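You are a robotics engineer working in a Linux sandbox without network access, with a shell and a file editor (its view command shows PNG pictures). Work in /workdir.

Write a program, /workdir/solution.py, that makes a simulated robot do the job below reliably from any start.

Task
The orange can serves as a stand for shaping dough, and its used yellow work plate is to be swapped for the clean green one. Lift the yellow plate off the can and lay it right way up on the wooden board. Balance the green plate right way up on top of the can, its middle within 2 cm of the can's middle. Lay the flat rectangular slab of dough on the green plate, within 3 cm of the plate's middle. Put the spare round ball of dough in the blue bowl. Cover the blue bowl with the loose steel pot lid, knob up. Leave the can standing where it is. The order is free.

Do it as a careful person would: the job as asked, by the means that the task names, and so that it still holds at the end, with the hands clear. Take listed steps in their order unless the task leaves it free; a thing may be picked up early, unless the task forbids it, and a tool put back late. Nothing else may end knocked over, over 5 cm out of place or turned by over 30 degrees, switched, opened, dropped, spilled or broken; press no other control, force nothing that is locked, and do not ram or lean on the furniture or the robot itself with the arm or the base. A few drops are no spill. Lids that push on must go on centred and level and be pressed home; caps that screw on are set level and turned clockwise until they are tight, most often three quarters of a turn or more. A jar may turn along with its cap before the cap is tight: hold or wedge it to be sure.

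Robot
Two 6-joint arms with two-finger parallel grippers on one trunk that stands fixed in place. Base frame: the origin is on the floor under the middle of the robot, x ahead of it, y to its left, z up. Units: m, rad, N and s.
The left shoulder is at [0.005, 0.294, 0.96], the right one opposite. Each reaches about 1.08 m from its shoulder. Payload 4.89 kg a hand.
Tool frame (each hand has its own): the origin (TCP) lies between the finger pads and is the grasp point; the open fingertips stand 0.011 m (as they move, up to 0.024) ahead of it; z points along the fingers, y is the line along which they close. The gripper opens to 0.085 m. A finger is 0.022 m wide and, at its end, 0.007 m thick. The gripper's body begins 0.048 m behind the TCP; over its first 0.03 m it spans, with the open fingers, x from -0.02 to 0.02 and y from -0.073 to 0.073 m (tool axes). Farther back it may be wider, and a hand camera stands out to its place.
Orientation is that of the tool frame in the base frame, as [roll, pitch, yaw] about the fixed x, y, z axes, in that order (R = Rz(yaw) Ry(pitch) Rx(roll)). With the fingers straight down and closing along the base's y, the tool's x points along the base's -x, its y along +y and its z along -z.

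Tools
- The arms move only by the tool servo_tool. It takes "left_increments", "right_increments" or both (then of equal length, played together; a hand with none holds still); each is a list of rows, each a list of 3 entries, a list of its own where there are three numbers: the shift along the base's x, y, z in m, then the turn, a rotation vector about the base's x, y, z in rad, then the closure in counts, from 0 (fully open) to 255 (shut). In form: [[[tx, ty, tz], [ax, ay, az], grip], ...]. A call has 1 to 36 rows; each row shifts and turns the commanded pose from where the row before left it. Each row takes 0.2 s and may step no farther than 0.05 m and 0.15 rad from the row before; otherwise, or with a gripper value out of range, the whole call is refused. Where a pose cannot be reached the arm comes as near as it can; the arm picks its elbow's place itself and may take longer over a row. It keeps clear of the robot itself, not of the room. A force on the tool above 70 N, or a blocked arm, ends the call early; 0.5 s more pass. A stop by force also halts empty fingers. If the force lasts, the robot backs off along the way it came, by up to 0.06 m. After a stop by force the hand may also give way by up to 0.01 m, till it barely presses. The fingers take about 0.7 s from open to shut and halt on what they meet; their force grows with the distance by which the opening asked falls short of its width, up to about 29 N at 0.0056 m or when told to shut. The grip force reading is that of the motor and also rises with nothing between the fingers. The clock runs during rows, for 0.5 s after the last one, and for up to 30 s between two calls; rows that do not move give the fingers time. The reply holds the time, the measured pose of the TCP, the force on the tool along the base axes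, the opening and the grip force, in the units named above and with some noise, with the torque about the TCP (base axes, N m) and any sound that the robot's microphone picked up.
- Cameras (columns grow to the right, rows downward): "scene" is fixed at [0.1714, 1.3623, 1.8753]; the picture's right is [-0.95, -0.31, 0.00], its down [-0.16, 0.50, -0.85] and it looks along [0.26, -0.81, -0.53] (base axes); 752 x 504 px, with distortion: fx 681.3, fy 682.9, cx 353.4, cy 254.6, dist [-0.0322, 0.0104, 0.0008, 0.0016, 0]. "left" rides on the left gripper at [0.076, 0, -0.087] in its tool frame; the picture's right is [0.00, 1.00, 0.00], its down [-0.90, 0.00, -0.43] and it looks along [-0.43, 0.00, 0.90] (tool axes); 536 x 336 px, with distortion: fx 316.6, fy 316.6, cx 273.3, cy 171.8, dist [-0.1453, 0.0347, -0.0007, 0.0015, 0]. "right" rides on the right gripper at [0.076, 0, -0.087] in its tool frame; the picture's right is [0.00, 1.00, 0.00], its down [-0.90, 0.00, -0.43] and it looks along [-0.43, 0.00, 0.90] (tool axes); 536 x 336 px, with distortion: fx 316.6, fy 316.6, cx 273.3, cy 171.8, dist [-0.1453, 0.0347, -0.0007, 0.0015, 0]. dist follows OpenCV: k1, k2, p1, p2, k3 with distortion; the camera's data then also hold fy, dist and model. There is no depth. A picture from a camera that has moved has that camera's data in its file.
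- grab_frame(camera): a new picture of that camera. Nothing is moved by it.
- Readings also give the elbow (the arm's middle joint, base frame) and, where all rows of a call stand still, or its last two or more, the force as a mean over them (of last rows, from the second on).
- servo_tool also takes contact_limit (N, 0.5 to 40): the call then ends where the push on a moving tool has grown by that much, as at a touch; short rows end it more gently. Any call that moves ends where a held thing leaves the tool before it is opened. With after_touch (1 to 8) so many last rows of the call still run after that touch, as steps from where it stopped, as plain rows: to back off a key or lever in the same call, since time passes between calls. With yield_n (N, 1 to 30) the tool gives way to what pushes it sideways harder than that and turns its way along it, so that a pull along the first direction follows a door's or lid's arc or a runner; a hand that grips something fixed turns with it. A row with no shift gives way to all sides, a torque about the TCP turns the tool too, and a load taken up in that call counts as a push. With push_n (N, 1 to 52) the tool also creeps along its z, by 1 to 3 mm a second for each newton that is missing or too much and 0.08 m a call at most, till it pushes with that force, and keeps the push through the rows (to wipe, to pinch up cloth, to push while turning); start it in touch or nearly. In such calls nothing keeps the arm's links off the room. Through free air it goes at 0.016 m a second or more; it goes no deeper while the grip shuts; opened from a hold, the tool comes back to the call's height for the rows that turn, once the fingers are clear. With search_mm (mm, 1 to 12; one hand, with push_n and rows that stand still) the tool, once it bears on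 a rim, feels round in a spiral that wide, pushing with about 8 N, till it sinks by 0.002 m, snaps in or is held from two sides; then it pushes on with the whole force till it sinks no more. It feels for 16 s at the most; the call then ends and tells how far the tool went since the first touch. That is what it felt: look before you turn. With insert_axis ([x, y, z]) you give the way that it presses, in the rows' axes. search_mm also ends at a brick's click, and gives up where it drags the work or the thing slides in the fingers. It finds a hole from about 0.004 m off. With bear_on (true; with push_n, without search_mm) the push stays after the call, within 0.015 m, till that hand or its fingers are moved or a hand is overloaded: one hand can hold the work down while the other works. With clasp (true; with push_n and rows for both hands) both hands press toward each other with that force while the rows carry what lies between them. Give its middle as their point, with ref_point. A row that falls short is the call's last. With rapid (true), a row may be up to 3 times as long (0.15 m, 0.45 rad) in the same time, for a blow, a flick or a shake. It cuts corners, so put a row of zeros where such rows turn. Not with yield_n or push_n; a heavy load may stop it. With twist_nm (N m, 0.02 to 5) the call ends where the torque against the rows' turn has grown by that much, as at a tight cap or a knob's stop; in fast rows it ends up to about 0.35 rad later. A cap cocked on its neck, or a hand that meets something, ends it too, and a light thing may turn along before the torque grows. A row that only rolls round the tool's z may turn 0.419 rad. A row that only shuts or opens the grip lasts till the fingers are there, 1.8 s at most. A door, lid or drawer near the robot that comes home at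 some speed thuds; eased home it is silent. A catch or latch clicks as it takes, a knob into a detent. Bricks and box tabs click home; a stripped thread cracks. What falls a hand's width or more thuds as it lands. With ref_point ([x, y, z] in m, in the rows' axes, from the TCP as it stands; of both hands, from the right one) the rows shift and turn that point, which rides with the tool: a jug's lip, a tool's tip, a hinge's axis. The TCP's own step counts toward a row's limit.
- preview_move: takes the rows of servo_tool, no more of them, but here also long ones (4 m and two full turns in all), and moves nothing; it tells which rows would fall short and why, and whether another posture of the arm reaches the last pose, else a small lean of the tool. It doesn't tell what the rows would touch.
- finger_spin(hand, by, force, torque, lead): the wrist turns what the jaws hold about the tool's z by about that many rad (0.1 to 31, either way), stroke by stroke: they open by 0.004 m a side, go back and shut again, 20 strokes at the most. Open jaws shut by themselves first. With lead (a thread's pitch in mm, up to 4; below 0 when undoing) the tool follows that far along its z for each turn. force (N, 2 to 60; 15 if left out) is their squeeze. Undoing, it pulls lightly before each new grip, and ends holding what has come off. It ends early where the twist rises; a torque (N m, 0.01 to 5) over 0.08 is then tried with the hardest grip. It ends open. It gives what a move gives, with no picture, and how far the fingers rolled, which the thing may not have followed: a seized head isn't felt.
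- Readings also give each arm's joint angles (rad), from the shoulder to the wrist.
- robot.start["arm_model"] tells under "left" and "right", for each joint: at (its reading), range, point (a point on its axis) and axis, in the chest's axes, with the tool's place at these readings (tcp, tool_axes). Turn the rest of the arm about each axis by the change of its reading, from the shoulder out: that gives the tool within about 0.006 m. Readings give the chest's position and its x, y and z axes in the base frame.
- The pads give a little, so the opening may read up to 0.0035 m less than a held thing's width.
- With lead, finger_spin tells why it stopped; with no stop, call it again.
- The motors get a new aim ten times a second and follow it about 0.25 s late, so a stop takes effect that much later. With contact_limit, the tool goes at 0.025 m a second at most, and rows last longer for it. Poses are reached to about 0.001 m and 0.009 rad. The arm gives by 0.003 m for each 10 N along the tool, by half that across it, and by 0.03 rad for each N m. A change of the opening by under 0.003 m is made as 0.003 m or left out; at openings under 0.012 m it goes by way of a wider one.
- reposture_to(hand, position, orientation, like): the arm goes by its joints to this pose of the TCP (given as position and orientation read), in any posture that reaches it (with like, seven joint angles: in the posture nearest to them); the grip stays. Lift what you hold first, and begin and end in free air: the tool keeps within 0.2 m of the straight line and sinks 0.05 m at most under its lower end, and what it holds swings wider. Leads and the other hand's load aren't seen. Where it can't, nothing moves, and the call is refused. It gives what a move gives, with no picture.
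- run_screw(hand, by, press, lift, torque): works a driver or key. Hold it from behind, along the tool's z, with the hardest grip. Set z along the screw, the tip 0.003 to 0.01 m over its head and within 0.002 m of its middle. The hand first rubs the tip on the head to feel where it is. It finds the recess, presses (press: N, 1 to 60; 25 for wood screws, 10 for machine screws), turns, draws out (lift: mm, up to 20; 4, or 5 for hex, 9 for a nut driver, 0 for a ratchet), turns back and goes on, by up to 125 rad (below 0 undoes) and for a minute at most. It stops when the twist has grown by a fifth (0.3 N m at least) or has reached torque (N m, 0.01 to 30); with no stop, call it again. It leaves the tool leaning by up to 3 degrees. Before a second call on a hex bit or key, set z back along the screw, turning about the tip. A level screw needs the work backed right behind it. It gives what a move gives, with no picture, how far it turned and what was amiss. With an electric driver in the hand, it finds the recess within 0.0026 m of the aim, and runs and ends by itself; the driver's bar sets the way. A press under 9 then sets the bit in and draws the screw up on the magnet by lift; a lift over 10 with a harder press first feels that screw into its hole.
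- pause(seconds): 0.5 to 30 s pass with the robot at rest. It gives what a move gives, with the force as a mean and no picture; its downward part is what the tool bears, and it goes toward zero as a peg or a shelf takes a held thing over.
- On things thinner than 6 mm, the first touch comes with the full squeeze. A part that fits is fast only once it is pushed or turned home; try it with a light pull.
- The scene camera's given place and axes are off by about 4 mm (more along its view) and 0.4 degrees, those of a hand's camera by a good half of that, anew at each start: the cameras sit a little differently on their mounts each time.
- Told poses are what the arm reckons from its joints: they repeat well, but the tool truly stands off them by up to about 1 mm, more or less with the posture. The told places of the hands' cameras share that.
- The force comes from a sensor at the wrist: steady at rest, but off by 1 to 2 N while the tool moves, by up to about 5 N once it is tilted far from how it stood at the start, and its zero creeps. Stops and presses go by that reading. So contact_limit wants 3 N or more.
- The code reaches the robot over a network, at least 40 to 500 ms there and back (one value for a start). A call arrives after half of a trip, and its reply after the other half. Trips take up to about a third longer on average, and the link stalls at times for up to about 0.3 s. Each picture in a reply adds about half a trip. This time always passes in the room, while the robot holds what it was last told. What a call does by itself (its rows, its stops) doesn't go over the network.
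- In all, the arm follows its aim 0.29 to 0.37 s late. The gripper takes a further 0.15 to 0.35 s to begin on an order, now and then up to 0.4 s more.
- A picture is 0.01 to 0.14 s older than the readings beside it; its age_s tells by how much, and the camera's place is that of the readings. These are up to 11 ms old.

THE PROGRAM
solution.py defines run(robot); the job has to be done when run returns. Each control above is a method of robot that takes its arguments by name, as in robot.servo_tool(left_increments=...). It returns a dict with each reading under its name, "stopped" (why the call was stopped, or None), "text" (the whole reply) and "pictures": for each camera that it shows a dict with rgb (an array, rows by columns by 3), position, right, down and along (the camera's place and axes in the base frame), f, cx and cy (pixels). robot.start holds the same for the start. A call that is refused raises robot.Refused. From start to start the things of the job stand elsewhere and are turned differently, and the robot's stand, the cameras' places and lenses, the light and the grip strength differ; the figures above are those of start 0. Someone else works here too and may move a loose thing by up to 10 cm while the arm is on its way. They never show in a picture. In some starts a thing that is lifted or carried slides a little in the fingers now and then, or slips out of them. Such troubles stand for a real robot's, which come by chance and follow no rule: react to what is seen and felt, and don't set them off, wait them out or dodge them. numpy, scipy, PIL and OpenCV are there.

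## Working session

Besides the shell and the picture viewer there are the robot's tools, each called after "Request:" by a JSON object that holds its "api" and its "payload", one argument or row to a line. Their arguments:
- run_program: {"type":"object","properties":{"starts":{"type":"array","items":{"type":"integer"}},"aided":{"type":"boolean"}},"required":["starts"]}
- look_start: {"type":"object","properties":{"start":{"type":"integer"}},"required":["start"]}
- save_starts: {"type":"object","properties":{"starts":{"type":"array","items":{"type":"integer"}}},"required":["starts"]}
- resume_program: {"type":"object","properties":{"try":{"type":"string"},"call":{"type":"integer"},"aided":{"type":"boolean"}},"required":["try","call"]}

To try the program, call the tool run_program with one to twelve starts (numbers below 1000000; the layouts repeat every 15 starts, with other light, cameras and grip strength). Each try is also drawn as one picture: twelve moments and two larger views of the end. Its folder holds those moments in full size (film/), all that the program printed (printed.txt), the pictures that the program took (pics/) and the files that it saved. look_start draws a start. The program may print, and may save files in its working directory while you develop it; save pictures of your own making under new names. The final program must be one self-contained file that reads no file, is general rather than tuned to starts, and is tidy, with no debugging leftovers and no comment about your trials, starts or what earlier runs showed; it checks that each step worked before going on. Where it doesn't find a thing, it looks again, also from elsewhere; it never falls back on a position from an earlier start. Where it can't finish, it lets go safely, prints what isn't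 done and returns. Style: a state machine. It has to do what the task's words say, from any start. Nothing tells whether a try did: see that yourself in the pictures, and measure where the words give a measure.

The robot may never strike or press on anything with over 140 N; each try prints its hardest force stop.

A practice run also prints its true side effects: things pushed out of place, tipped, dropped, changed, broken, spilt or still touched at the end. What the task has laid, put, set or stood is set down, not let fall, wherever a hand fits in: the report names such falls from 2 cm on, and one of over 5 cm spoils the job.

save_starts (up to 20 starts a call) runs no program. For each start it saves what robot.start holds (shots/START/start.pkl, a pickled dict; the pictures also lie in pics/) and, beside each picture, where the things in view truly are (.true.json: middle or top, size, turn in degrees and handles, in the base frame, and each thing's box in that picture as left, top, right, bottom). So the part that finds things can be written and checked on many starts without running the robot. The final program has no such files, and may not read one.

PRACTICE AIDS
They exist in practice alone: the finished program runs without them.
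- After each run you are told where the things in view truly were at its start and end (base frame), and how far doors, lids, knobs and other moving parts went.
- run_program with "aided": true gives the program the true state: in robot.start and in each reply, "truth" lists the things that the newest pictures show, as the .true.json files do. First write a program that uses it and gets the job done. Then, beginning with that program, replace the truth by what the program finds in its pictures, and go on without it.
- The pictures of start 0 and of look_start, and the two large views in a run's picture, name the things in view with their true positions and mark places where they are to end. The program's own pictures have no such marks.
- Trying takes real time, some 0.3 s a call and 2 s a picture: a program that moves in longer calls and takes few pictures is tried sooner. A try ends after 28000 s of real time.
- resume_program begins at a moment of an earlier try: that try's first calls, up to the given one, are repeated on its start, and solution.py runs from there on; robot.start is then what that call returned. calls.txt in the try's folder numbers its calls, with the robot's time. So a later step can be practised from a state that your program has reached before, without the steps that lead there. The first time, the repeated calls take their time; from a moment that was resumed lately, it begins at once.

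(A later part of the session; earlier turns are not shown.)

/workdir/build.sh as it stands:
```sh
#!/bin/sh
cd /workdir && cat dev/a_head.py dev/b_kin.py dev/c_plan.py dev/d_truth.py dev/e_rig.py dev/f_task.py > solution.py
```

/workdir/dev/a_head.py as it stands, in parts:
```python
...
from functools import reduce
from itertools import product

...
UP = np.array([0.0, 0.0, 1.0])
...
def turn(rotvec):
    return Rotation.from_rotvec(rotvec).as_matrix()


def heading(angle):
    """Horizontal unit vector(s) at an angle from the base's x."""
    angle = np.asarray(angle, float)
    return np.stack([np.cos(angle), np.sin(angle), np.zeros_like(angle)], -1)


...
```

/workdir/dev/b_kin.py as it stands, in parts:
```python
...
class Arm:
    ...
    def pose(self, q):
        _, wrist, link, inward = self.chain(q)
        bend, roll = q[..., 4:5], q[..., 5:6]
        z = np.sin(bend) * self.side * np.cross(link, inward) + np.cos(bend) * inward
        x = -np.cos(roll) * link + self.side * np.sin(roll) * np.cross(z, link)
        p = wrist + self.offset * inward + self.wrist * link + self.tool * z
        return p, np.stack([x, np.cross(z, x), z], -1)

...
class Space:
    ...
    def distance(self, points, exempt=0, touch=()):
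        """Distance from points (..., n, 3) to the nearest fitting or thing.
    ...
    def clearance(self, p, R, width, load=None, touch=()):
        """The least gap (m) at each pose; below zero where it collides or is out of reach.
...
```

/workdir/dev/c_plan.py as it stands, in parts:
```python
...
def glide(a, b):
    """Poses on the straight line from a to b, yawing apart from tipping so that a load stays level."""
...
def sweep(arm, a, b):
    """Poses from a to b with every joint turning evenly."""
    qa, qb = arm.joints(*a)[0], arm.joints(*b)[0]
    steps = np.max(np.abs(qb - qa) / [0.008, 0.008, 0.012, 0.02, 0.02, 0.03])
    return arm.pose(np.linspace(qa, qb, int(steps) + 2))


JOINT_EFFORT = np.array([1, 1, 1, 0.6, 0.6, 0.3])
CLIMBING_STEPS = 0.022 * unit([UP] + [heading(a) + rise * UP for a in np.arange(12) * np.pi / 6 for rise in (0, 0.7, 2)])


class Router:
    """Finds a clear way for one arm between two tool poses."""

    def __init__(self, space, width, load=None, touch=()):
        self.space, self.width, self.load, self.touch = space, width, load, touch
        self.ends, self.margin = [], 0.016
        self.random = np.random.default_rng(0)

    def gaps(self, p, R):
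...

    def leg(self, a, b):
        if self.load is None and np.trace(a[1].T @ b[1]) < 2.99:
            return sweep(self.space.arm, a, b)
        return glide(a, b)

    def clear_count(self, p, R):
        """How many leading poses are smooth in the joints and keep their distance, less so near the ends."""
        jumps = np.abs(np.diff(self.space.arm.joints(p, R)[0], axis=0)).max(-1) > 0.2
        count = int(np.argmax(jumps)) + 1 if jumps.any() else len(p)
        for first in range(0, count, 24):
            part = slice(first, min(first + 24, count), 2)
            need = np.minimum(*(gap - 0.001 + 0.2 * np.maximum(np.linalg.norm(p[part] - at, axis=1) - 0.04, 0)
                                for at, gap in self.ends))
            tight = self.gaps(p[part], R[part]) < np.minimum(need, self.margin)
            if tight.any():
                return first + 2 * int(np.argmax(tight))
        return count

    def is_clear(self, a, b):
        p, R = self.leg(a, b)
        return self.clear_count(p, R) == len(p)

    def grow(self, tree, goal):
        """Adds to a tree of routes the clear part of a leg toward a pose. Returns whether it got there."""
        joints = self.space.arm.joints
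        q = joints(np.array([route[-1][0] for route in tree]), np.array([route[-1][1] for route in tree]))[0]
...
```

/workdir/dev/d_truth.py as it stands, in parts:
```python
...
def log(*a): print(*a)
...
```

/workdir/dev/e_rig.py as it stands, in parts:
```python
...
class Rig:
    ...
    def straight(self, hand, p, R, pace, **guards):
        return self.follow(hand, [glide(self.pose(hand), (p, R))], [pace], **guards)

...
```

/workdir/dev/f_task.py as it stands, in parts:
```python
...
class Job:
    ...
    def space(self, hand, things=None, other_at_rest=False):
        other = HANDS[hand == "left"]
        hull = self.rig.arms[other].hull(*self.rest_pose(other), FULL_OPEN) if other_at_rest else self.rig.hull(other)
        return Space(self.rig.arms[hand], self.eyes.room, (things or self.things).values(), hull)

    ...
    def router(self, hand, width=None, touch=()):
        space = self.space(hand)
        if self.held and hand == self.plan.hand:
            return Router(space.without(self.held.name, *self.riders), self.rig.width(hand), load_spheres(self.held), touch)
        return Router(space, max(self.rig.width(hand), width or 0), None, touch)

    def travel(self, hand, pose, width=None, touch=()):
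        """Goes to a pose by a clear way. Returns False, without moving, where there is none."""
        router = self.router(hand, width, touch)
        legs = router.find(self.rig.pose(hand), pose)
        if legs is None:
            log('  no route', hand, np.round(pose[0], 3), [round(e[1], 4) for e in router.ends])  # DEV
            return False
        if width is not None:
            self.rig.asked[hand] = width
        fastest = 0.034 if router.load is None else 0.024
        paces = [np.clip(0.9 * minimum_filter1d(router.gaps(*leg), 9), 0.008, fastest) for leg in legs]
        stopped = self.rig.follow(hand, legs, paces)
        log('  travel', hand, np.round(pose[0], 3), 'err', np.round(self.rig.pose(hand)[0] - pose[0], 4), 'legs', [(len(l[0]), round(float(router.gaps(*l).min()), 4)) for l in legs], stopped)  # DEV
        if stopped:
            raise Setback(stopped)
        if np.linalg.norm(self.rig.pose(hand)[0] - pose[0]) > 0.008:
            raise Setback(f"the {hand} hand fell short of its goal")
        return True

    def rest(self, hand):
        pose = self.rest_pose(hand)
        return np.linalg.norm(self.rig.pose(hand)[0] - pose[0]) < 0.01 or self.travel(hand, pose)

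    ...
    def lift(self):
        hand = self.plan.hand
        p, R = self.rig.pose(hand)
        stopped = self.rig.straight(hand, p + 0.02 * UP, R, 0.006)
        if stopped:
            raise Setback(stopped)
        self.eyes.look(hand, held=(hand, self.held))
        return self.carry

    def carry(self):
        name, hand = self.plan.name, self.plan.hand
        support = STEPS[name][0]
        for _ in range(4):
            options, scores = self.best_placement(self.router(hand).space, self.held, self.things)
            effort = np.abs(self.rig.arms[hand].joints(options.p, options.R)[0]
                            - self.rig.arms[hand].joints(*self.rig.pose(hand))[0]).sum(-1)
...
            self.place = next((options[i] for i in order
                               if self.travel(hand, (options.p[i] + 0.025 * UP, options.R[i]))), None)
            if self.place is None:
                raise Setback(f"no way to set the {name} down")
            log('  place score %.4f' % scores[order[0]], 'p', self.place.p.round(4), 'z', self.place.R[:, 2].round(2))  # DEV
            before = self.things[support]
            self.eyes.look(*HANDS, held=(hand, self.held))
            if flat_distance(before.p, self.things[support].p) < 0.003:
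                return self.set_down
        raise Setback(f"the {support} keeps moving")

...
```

View /workdir/view/o.png

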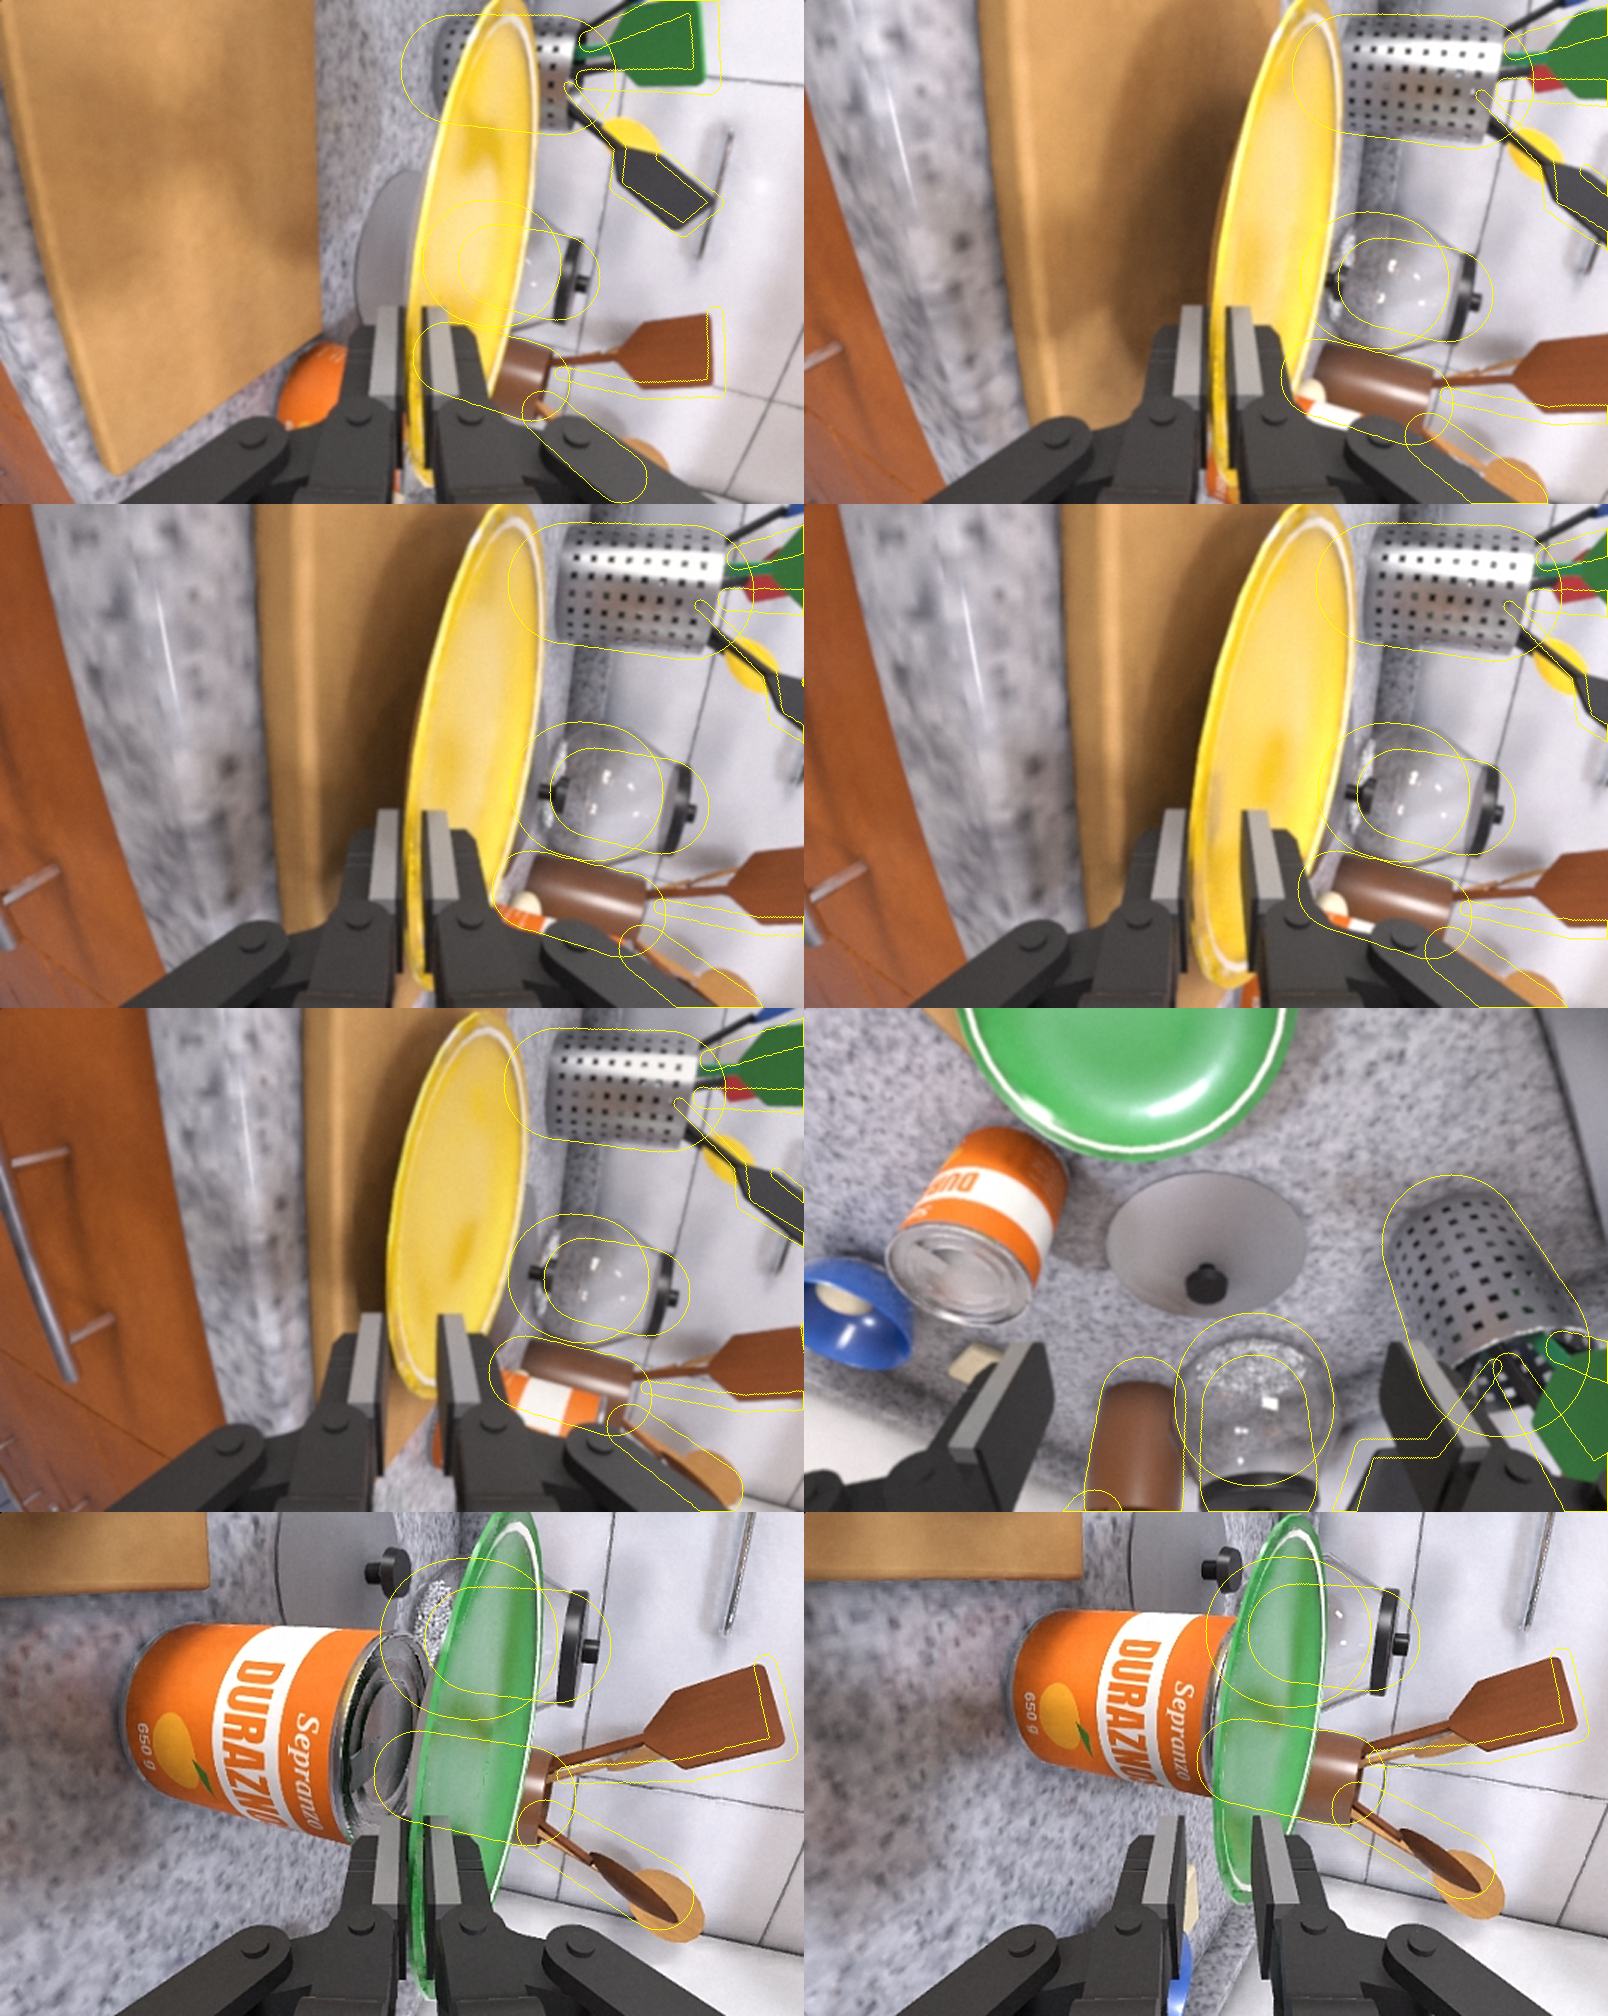

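View /workdir/view/o2.png

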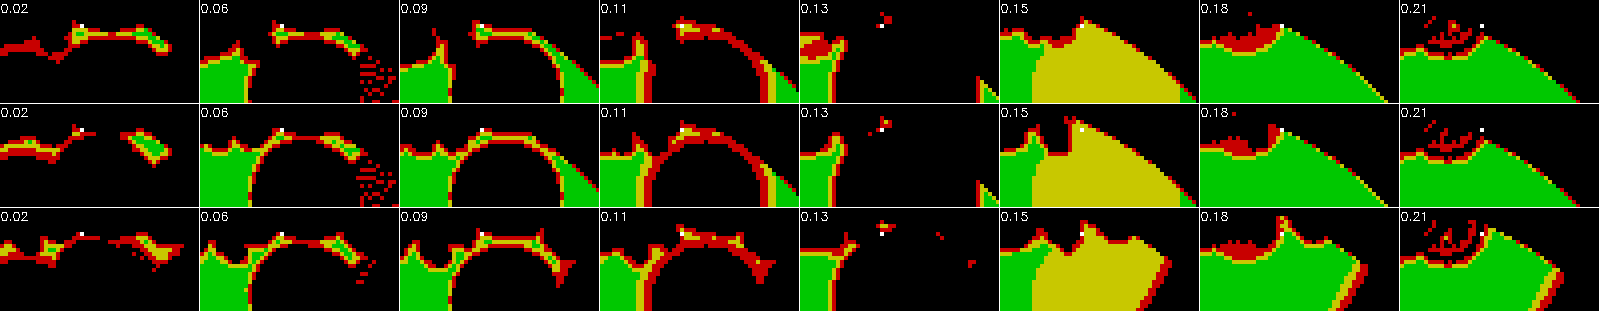

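```bash
cd /workdir; python3 - <<'E'
s=open('dev/c_plan.py').read()
i=s.index('JOINT_EFFORT =')
s=s[:i]+'''JOINT_EFFORT = np.array([1, 1, 1, 0.6, 0.6, 0.3])
MARGIN = 0.018                      # clearance kept on the way wherever there is room for it
CELL, CELL_YAW = 0.01, 0.13         # lattice on which ways out of tight places are sought
MOVES = [(*step, 0) for step in product((-1, 0, 1), repeat=3) if 0 < np.abs(step).sum() < 3] + [(0, 0, 0, 1), (0, 0, 0, -1)]


class Router:
    """Finds a clear way for one arm between two tool poses."""

    def __init__(self, space, width, load=None, touch=()):
        self.space, self.width, self.load, self.touch = space, width, load, touch
        self.narrows = np.zeros((0, 4))    # places (x, y, z, gap) at which less than the margin will do
        self.random = np.random.default_rng(0)

    def gaps(self, p, R):
        return self.space.clearance(p, R, self.width, self.load, self.touch)

    def allow(self, poses):
        p, R = map(np.array, zip(*poses))
        self.narrows = np.vstack([self.narrows, np.column_stack([p, self.gaps(p, R)])])

    def leg(self, a, b):
        if self.load is None and np.trace(a[1].T @ b[1]) < 2.9:
            return sweep(self.space.arm, a, b)
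        return glide(a, b)

    def clear_count(self, p, R):
        """How many leading poses are smooth in the joints and keep their distance."""
        jumps = np.abs(np.diff(self.space.arm.joints(p, R)[0], axis=0)).max(-1) > 0.2
        count = int(np.argmax(jumps)) + 1 if jumps.any() else len(p)
        for first in range(0, count, 20):
            part = np.arange(first, min(first + 20, count))
            away = np.linalg.norm(p[part, None] - self.narrows[:, :3], axis=-1)
            need = np.min(self.narrows[:, 3] - 0.001 + 0.25 * np.maximum(away - 0.02, 0), axis=1)
            tight = self.gaps(p[part], R[part]) < np.minimum(need, MARGIN)
            if tight.any():
                return int(part[np.argmax(tight)])
        return count

    def is_clear(self, a, b):
        p, R = self.leg(a, b)
        return self.clear_count(p, R) == len(p)

    def escape(self, pose):
        """The roomiest way from a pose up into open air, by a best-first search over shifts and yaws."""
        def poses(cells):
            cells = np.array(cells)
            return pose[0] + CELL * cells[:, :3], turn(CELL_YAW * cells[:, 3:] * UP) @ pose[1]

        start = (0, 0, 0, 0)
        own_gap = self.gaps(*poses([start]))[0]
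        open_air = (self.space.room.top + 0.2 - pose[0][2]) / CELL
        came_from, queue = {start: None}, [(0.0, 0.0, own_gap, start)]
        while queue and len(came_from) < 25000:
            batch = [heappop(queue) for _ in range(min(1 + len(came_from) // 100, 20, len(queue)))]
            fresh = {}
            for _, cost, gap, cell in batch:
                if cell[2] >= open_air and gap > MARGIN:
                    trail = [cell]
                    while came_from[trail[-1]]:
                        trail.append(came_from[trail[-1]])
                    return list(zip(*poses(trail[::-1])))
                for move in MOVES:
                    new = tuple(map(sum, zip(cell, move)))
                    if new not in came_from:
                        came_from[new] = cell
                        fresh[new] = cost, np.linalg.norm(move), gap
            for (cell, (cost, length, before)), gap in zip(fresh.items(), self.gaps(*poses([*fresh, start]))):
                if gap > min(0.003, before):
                    cost += length * (1 + (0.016 / max(gap, 0.003)) ** 3)
                    heappush(queue, (cost + 3 * max(open_air - cell[2], 0), cost, gap, cell))
        return None

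    def grow(self, tree, goal):
        """Adds to a tree of routes the clear part of a leg toward a pose. Returns whether it got there."""
        joints = self.space.arm.joints
        q = joints(*map(np.array, zip(*(route[-1] for route in tree))))[0]
        route = tree[int(np.argmin(np.abs(q - joints(*goal)[0]) @ JOINT_EFFORT))]
        p, R = self.leg(route[-1], goal)
        count = self.clear_count(p, R)
        last = count - 1 if count == len(p) else count - 4
        if last > 0:
            tree.append(route + [(p[last], R[last])])
        return count == len(p)

    def cross(self, a, b):
        """Corner poses of a way through open air, found by two random trees that grow till they meet."""
        trees, ends = ([[a]], [[b]]), (a, b)
        if self.grow(trees[0], b):
            return [a, b]
        for n in range(300):
            own, other, near, far = trees[n % 2], trees[1 - n % 2], ends[n % 2], ends[1 - n % 2]
            t, size = self.random.random(), len(own)
            p = near[0] + t * (far[0] - near[0]) + self.random.normal([-0.04, 0, 0.03], [0.06, 0.06, 0.04])
            yaw = self.random.normal(0, 1.5 * n / 100)
            self.grow(own, (p, turn(yaw * UP) @ (near if t < 0.5 else far)[1]))
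            if len(own) > size and self.grow(other, own[-1][-1]):
                log('    rrt', n)  # DEV
                return trees[0][-1] + trees[1][-1][-2::-1]
        return None

    def find(self, a, b):
        """The legs of a way from a to b, each as dense poses, or None."""
        self.allow([a, b])
        route = [a, b]
        if not self.is_clear(a, b):
            out = self.escape(a)
            back = out and self.escape(b)
            middle = back and self.cross(out[-1], back[-1])
            if not middle:
                return None
            self.allow(out + back)
            route = out[:-1] + middle + back[-2::-1]
        legs = []
        while len(route) > 1:
            skip = next((k for k in range(len(route) - 1, 1, -1) if self.is_clear(route[0], route[k])), 1)
            legs.append(self.leg(route[0], route[skip]))
            route = route[skip:]
        return legs
'''
open('dev/c_plan.py','w').write(s)
s=open('dev/a_head.py').read()
s=s.replace("from itertools import product","from heapq import heappop, heappush\nfrom itertools import product")
open('dev/a_head.py','w').write(s)
s=open('dev/f_task.py').read()
s=s.replace("[round(e[1], 4) for e in router.ends]","router.narrows[:2, 3].round(4)")
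open('dev/f_task.py','w').write(s)
E
cat > fk.sh <<'E'
#!/bin/bash
cd /workdir; ./build.sh; export OMP_NUM_THREADS=1; (timeout 550 python3 fake.py 0 1 2 3 4 5 6 > /tmp/f1.txt 2>&1 &  timeout 550 python3 fake.py 7 8 9 10 11 12 13 14 > /tmp/f2.txt 2>&1; wait); cat /tmp/f1.txt /tmp/f2.txt | grep -v -E '^STATE|travel|held|closed|at grasp|down err|MOVED|  plan|  place' | tr '\n' '|' | tr -s ' ' | sed 's/===/\n/g' | cut -c1-600
E
chmod +x fk.sh; ./fk.sh; echo; grep -A2 -h "STATE carry ('lid" /tmp/f1.txt /tmp/f2.txt | grep travel | cut -c1-250;  grep -A2 -h "STATE carry ('green" /tmp/f1.txt /tmp/f2.txt | grep travel | cut -c1-250
```

```text
 start 0| rrt 54| rrt 12| rrt 0| rrt 10| rrt 29|cpu 23.951308727264404 calls 52 time 172.60000000000005|
 start 1| rrt 12| rrt 0| rrt 4| rrt 15| rrt 29|cpu 18.683831453323364 calls 57 time 192.49999999999997|
 start 2| no route left [0.664 0.121 0.971] [0.02 0.0168]| rrt 0| rrt 0| rrt 0| rrt 0| rrt 8|cpu 19.39007329940796 calls 59 time 204.70000000000005|
 start 3| no route left [0.614 0.121 0.971] [0.02 0.0181]| rrt 10| rrt 0| rrt 1| rrt 12| rrt 9| rrt 2| rrt 8|cpu 21.351958513259888 calls 57 time 197.50000000000009|
 start 4| rrt 0| rrt 8| rrt 0| rrt 9|cpu 17.82185697555542 calls 55 time 178.10000000000002|
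 start 5| no route left [0.564 0.071 0.971] [0.02 0.0204]| rrt 12| rrt 29| rrt 0| rrt 8|cpu 18.523106336593628 calls 54 time 177.4|
 start 6| rrt 2| rrt 8|cpu 16.448952436447144 calls 57 time 195.50000000000003|
 start 7| no route left [0.664 0.121 0.971] [0.02 0.0168]| rrt 0| rrt 7|cpu 22.09899401664734 calls 55 time 182.7|
 start 8| no route left [0.664 0.121 0.971] [0.02 0.0168]| rrt 0| rrt 0| rrt 8|cpu 19.41949439048767 calls 54 time 176.60000000000002|
 start 9| no route left [0.614 0.071 0.971] [0.02 0.0204]| rrt 0| rrt 11| rrt 0| rrt 8|cpu 21.116202116012573 calls 56 time 195.00000000000003|
 start 10| rrt 0| no route left [0.53 0.167 0.971] [0.02 0.0191]| no route left [0.541 0.161 0.971] [0.02 0.0252]| no route left [0.552 0.157 0.971] [0.02 0.0252]|carry: no way to set the yellow down| rrt 8| no route left [0.53 0.167 0.971] [0.0404 0.0191]| rrt 12| rrt 15| rrt 29|cpu 30.55239248275757 calls 63 time 213.3|
 start 11| rrt 29| rrt 10| rrt 0| rrt 4| rrt 15| rrt 29|cpu 15.60486888885498 calls 56 time 195.00000000000003|
 start 12| no route left [0.459 0.36 0.971] [0.02 0.0252]| no route left [0.47 0.366 0.971] [0.02 0.0252]| no route left [0.449 0.354 0.971] [0.02 0.0252]|carry: no way to set the yellow down| no route left [0.459 0.36 0.971] [0.0404 0.0252]| no route left [0.47 0.366 0.971] [0.0404 0.0252]| no route left [0.449 0.354 0.971] [0.0404 0.0252]|carry: no way to set the yellow down| rrt 0| no route left [0.459 0.36 0.971] [0.0273 0.0252]| no route left [0.47 0.366 0.971] [0.0273 0.0252]| no route left [0.449 0.354 0.971] [0.0273 0.0252]|carry: no way to set the yellow down| rrt 0| rrt 0| no route l
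 start 13| rrt 3| rrt 0| rrt 0| rrt 15| rrt 29|cpu 16.514338493347168 calls 56 time 197.00000000000003|
 start 14| rrt 10| rrt 0| rrt 1| rrt 9| rrt 2| rrt 15|cpu 17.11427640914917 calls 56 time 191.40000000000006|

  travel left [ 0.599 -0.201  1.036] err [0. 0. 0.] legs [(15, 0.003), (23, 0.0111), (64, 0.0157), (29, 0.0215)] None
  travel left [ 0.649 -0.198  1.036] err [0. 0. 0.] legs [(19, 0.003), (15, 0.0126), (5, 0.0121), (19, 0.0168), (69, 0.0444), (24, 0.0263)] None
  travel left [ 0.696 -0.244  1.034] err [0. 0. 0.] legs [(13, 0.003), (15, 0.0153), (5, 0.0172), (4, 0.0196), (64, 0.019), (24, 0.0263)] None
  travel left [ 0.646 -0.244  1.034] err [0. 0. 0.] legs [(13, 0.003), (15, 0.0153), (5, 0.0172), (4, 0.0196), (64, 0.019), (24, 0.0263)] None
  travel right [ 0.649 -0.299  1.036] err [0. 0. 0.] legs [(17, 0.003), (13, 0.0176), (12, 0.0151), (7, 0.0115), (55, 0.0145), (31, 0.0172), (7, 0.0172)] None
  travel right [ 0.599 -0.299  1.036] err [0. 0. 0.] legs [(25, 0.003), (11, 0.0173), (8, 0.0175), (29, 0.0181), (43, 0.0604), (26, 0.0171)] None
  travel left [ 0.699 -0.193  1.034] err [0. 0. 0.] legs [(17, 0.003), (13, 0.014), (7, 0.0149), (65, 0.0202), (24, 0.0263)] None
  travel left [ 0.699 -0.243  1.034] err [0. 0. 0.] legs [(16, 0.003), (13, 0.014), (7, 0.0172), (57, 0.0181), (27, 0.0203), (7, 0.0263)] None
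  travel left [ 0.696 -0.244  1.034] err [0. 0. 0.] legs [(13, 0.003), (15, 0.0153), (5, 0.0172), (4, 0.0196), (64, 0.019), (24, 0.0263)] None
  travel right [ 0.649 -0.299  1.036] err [0. 0. 0.] legs [(17, 0.003), (22, 0.0138), (9, 0.0146), (6, 0.0198), (30, 0.0196), (47, 0.0243), (13, 0.0173)] None
  travel left [ 0.599 -0.248  1.036] err [0. 0. 0.] legs [(19, 0.003), (15, 0.0126), (5, 0.0121), (19, 0.0168), (68, 0.0363), (24, 0.0263)] None
  travel left [ 0.649 -0.198  1.036] err [0. 0. 0.] legs [(19, 0.003), (15, 0.0126), (5, 0.0121), (19, 0.0168), (69, 0.0444), (24, 0.0263)] None
  travel left [ 0.55  -0.152  1.036] err [0. 0. 0.] legs [(15, 0.003), (9, 0.0135), (5, 0.0154), (24, 0.0183), (45, 0.0211), (12, 0.0263)] None
  travel left [ 0.649 -0.198  1.036] err [0. 0. 0.] legs [(19, 0.003), (15, 0.0126), (5, 0.0121), (19, 0.0168), (69, 0.0444), (24, 0.0263)] None
  travel left [ 0.649 -0.243  1.034] err [0. 0. 0.] legs [(15, 0.003), (10, 0.0147), (8, 0.013), (20, 0.0155), (69, 0.0445), (24, 0.0263)] None
  travel left [0.535 0.017 1.064] err [ 0. -0.  0.] legs [(15, 0.0066), (47, 0.0198)] None
  travel right [ 0.597 -0.018  1.064] err [0. 0. 0.] legs [(43, 0.0091), (18, 0.025)] None
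  travel left [0.647 0.028 1.064] err [ 0. -0.  0.] legs [(20, 0.0201), (37, 0.025)] None
  travel right [ 0.604 -0.078  1.064] err [0. 0. 0.] legs [(42, 0.0091), (18, 0.025)] None
  travel left [ 0.585 -0.057  1.064] err [0. 0. 0.] legs [(20, 0.0201), (35, 0.0244)] None
  travel left [ 0.535 -0.057  1.064] err [0. 0. 0.] legs [(21, 0.0201), (37, 0.0227)] None
  travel left [0.647 0.078 1.064] err [0. 0. 0.] legs [(20, 0.0201), (37, 0.025)] None
  travel left [0.647 0.028 1.064] err [ 0. -0.  0.] legs [(20, 0.0201), (37, 0.025)] None
  travel left [0.647 0.028 1.064] err [ 0. -0.  0.] legs [(20, 0.0201), (37, 0.025)] None
  travel left [ 0.585 -0.057  1.064] err [0. 0. 0.] legs [(21, 0.0201), (31, 0.025)] None
  travel left [ 0.534 -0.02   1.064] err [0. 0. 0.] legs [(20, 0.0201), (37, 0.023)] None
  travel right [ 0.597 -0.018  1.064] err [0. 0. 0.] legs [(43, 0.0091), (18, 0.025)] None
  travel left [0.491 0.117 1.064] err [ 0. -0.  0.] legs [(20, 0.0201), (37, 0.025)] None
  travel right [ 0.597 -0.018  1.064] err [0. 0. 0.] legs [(43, 0.0091), (18, 0.025)] None
  travel right [ 0.604 -0.078  1.064] err [0. 0. 0.] legs [(42, 0.0091), (18, 0.025)] None
```

```bash
cd /workdir; grep -B8 -A3 -m1 "no route left \[0.459" /tmp/f2.txt | cut -c1-220; grep -B8 -A3 -m1 "no route left \[0.664" /tmp/f2.txt | cut -c1-220;  grep -B9 -A3 -m1 "STATE carry ('lid" /tmp/f1.txt | cut -c1-220
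```

```text
  travel left [0.453 0.139 1.055] err [0. 0. 0.] legs [(136, 0.0189), (7, 0.0524)] None
  plan yellow left score 0.0110 w 0.026 p [0.4958 0.1193 1.038 ] z [ 0.84 -0.39 -0.38] y [-0.35  0.16 -0.92]
STATE grasp ('yellow', 'left') 22.7
  at grasp err [0. 0. 0.] None
  closed w 0.005 ff 0.0 F [0.0, 0.0, 0.0] None
STATE lift ('yellow', 'left') 26.7
    held yellow true-expected [0. 0. 0.] tilt 0 exp 0 w 0.005 ff 0.0
STATE carry ('yellow', 'left') 28.0
  no route left [0.459 0.36  0.971] [0.02   0.0252]
  no route left [0.47  0.366 0.971] [0.02   0.0252]
  no route left [0.449 0.354 0.971] [0.02   0.0252]
carry: no way to set the yellow down
  travel left [0.671 0.107 1.055] err [0. 0. 0.] legs [(80, 0.0191), (7, 0.034)] None
  plan yellow left score 0.0110 w 0.026 p [0.6907 0.0642 1.038 ] z [ 0.39 -0.84 -0.38] y [ 0.16 -0.35  0.92]
STATE grasp ('yellow', 'left') 17.4
  at grasp err [0. 0. 0.] None
  closed w 0.005 ff 0.0 F [0.0, 0.0, 0.0] None
STATE lift ('yellow', 'left') 21.4
    held yellow true-expected [ 0. -0.  0.] tilt 0 exp 0 w 0.005 ff 0.0
STATE carry ('yellow', 'left') 22.7
  no route left [0.664 0.121 0.971] [0.02   0.0168]
  travel left [0.655 0.272 0.978] err [0. 0. 0.] legs [(37, 0.0187), (16, 0.0255)] None
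  place score 0.0091 p [0.6551 0.2715 0.9532] z [ 0.53 -0.7  -0.48]
    held yellow true-expected [0. 0. 0.] tilt 0 exp 6 w 0.005 ff 0.0
STATE reach ('lid', 'left') 130.50000000000003
  travel left [0.776 0.055 1.077] err [-0.  0.  0.] legs [(22, 0.027), (73, 0.0197)] None
  travel left [0.8   0.084 1.003] err [0. 0. 0.] legs [(31, 0.0221), (14, 0.0218)] None
  plan lid left score 0.0147 w 0.055 p [0.7962 0.0886 0.9531] z [-0.08  0.1  -0.99] y [0.77 0.64 0.  ]
STATE grasp ('lid', 'left') 142.70000000000002
  at grasp err [0. 0. 0.] None
  closed w 0.034 ff 0.2 F [0.0, 0.0, 0.0] None
STATE lift ('lid', 'left') 146.70000000000002
    held lid true-expected [ 0. -0.  0.] tilt 0 exp 0 w 0.034 ff 0.2
STATE carry ('lid', 'left') 148.00000000000003
    rrt 10
  travel left [ 0.599 -0.201  1.036] err [0. 0. 0.] legs [(15, 0.003), (23, 0.0111), (64, 0.0157), (29, 0.0215)] None
  place score 0.0128 p [ 0.5989 -0.2015  1.0106] z [ 0.08  0.1  -0.99]
```

```bash
cd /workdir; python3 - <<'E'
s=open('dev/f_task.py').read()
s=s.replace('''        stopped = self.rig.straight(hand, p + 0.02 * UP, R, 0.006)
''','''        aside = np.vstack([0 * UP, 0.01 * heading(np.arange(12) * np.pi / 6)])
        gaps = self.router(hand).gaps(p + 0.018 * UP + aside, np.tile(R, (len(aside), 1, 1)))
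        best = np.argmax(np.minimum(gaps, 0.012) - 0.2 * np.linalg.norm(aside, axis=1))
        stopped = self.rig.straight(hand, p + 0.018 * UP + aside[best], R, 0.006)
''')
s=s.replace('''            effort = np.abs(self.rig.arms[hand].joints(options.p, options.R)[0]
                            - self.rig.arms[hand].joints(*self.rig.pose(hand))[0]).sum(-1)
            order = [i for i in np.argsort(0.0004 * effort - scores)[:3] if scores[i] > -np.inf]
''','''            order = self.shortlist(hand, options, scores)
''')
s=s.replace('''    def rest(self, hand):''','''    def shortlist(self, hand, options, scores, count=4):
        """Indices of a few good poses that differ in the arm's posture, the best and nearest first."""
        arm = self.rig.arms[hand]
        q = arm.joints(options.p, options.R)[0]
        scores = scores - 0.0015 * np.abs(q - arm.joints(*self.rig.pose(hand))[0]) @ JOINT_EFFORT
        chosen = []
        while len(chosen) < count and scores.max() > -np.inf:
            chosen.append(int(np.argmax(scores)))
            scores = np.where(np.abs(q - q[chosen[-1]]) @ JOINT_EFFORT < 0.4, -np.inf, scores)
        return chosen

    def rest(self, hand):''')
open('dev/f_task.py','w').write(s)
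E
./fk.sh; echo; grep -A2 -h "STATE carry ('lid" /tmp/f1.txt /tmp/f2.txt | grep travel | cut -c1-250
```

```text
 start 0| rrt 54| no route left [ 0.572 -0.046 1.064] [0.0091 0.0155]| rrt 16| rrt 1| rrt 48| rrt 29|cpu 26.248976707458496 calls 52 time 168.8|
 start 1| rrt 12| rrt 3| rrt 4| rrt 4| rrt 29|cpu 18.34362769126892 calls 58 time 193.20000000000005|
 start 2| rrt 0| rrt 0| rrt 0| rrt 0| rrt 0|cpu 16.141906261444092 calls 60 time 214.00000000000003|
 start 3| no route left [0.614 0.121 0.971] [0.018 0.0181]| rrt 10| rrt 0| rrt 1| rrt 0| rrt 9| rrt 2| rrt 0|cpu 20.830320835113525 calls 57 time 195.90000000000006|
 start 4| rrt 0| rrt 8| rrt 0| rrt 9|cpu 18.055535554885864 calls 55 time 178.30000000000004|
 start 5| rrt 12| rrt 29| rrt 0| rrt 9|cpu 17.397013187408447 calls 54 time 178.00000000000003|
 start 6| rrt 2| rrt 0|cpu 15.838386058807373 calls 54 time 180.0|
 start 7| rrt 0| rrt 0|cpu 20.322277545928955 calls 54 time 176.20000000000002|
 start 8| rrt 0| rrt 0| rrt 0|cpu 17.97750997543335 calls 55 time 185.89999999999998|
 start 9| rrt 0| rrt 11| rrt 0| rrt 9|cpu 20.474363088607788 calls 57 time 196.70000000000002|
 start 10| rrt 0| no route left [0.53 0.167 0.971] [0.018 0.0191]| no route left [0.541 0.161 0.971] [0.018 0.0252]| no route left [0.552 0.157 0.971] [0.018 0.0252]| rrt 12| rrt 10| rrt 29|cpu 26.096245765686035 calls 54 time 185.20000000000005|
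 start 11| rrt 29| rrt 10| rrt 3| rrt 4| rrt 4| rrt 29|cpu 19.148725032806396 calls 56 time 193.80000000000007|
 start 12| rrt 0| rrt 8| rrt 12|cpu 18.699906826019287 calls 52 time 169.80000000000007|
 start 13| rrt 3| rrt 3| rrt 0| rrt 4| rrt 29|cpu 14.817199230194092 calls 54 time 175.60000000000002|
 start 14| rrt 10| rrt 0| rrt 1| rrt 9| rrt 2| rrt 0|cpu 16.088724613189697 calls 56 time 190.40000000000006|

  travel left [ 0.599 -0.201  1.036] err [ 0. -0.  0.] legs [(15, 0.0131), (15, 0.0111), (6, 0.0121), (61, 0.015), (24, 0.0263)] None
  travel left [ 0.649 -0.198  1.036] err [0. 0. 0.] legs [(19, 0.0114), (10, 0.0119), (6, 0.0114), (5, 0.0199), (67, 0.0184), (24, 0.0263)] None
  travel left [ 0.698 -0.243  1.034] err [0. 0. 0.] legs [(22, 0.0028), (8, 0.019), (8, 0.0179), (44, 0.0219), (32, 0.0182), (12, 0.0263)] None
  travel left [ 0.646 -0.244  1.034] err [0. 0. 0.] legs [(17, 0.0028), (11, 0.0148), (7, 0.017), (44, 0.0218), (32, 0.0183), (12, 0.0263)] None
  travel right [ 0.649 -0.299  1.036] err [0. 0. 0.] legs [(17, 0.0131), (10, 0.0156), (11, 0.0148), (10, 0.0179), (8, 0.0159), (21, 0.0201), (62, 0.0189), (12, 0.016)] None
  travel right [ 0.599 -0.299  1.036] err [0. 0. 0.] legs [(19, 0.0062), (10, 0.0193), (8, 0.0136), (8, 0.0127), (6, 0.0141), (20, 0.0191), (63, 0.0187), (12, 0.0157)] None
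  travel left [ 0.699 -0.193  1.034] err [0. 0. 0.] legs [(22, 0.0028), (8, 0.019), (8, 0.0179), (44, 0.0219), (32, 0.0248), (13, 0.0263)] None
  travel left [ 0.696 -0.244  1.034] err [0. 0. 0.] legs [(17, 0.0028), (11, 0.0148), (7, 0.017), (44, 0.0218), (32, 0.0183), (12, 0.0263)] None
  travel left [ 0.698 -0.243  1.034] err [0. 0. 0.] legs [(22, 0.0028), (8, 0.019), (8, 0.0179), (44, 0.0219), (32, 0.0182), (12, 0.0263)] None
  travel right [ 0.649 -0.299  1.036] err [0. 0. 0.] legs [(15, 0.0062), (10, 0.0156), (16, 0.0144), (6, 0.0159), (5, 0.0156), (21, 0.0201), (60, 0.0251), (13, 0.0173)] None
  travel left [ 0.599 -0.248  1.036] err [0. 0. 0.] legs [(19, 0.0114), (8, 0.0111), (4, 0.0102), (6, 0.0105), (63, 0.0183), (30, 0.0222)] None
  travel left [ 0.649 -0.198  1.036] err [0. 0. 0.] legs [(19, 0.0114), (10, 0.0119), (6, 0.0114), (5, 0.0199), (67, 0.0184), (24, 0.0263)] None
  travel left [ 0.55  -0.152  1.036] err [0. 0. 0.] legs [(15, 0.0131), (11, 0.0104), (25, 0.0145), (46, 0.0211), (12, 0.0263)] None
  travel left [ 0.649 -0.198  1.036] err [0. 0. 0.] legs [(19, 0.0114), (10, 0.0119), (6, 0.0114), (5, 0.0199), (67, 0.0184), (24, 0.0263)] None
  travel left [ 0.648 -0.243  1.034] err [0. 0. 0.] legs [(15, 0.0114), (9, 0.0171), (3, 0.0175), (6, 0.0168), (7, 0.0195), (44, 0.022), (32, 0.0183), (12, 0.0263)] None
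```

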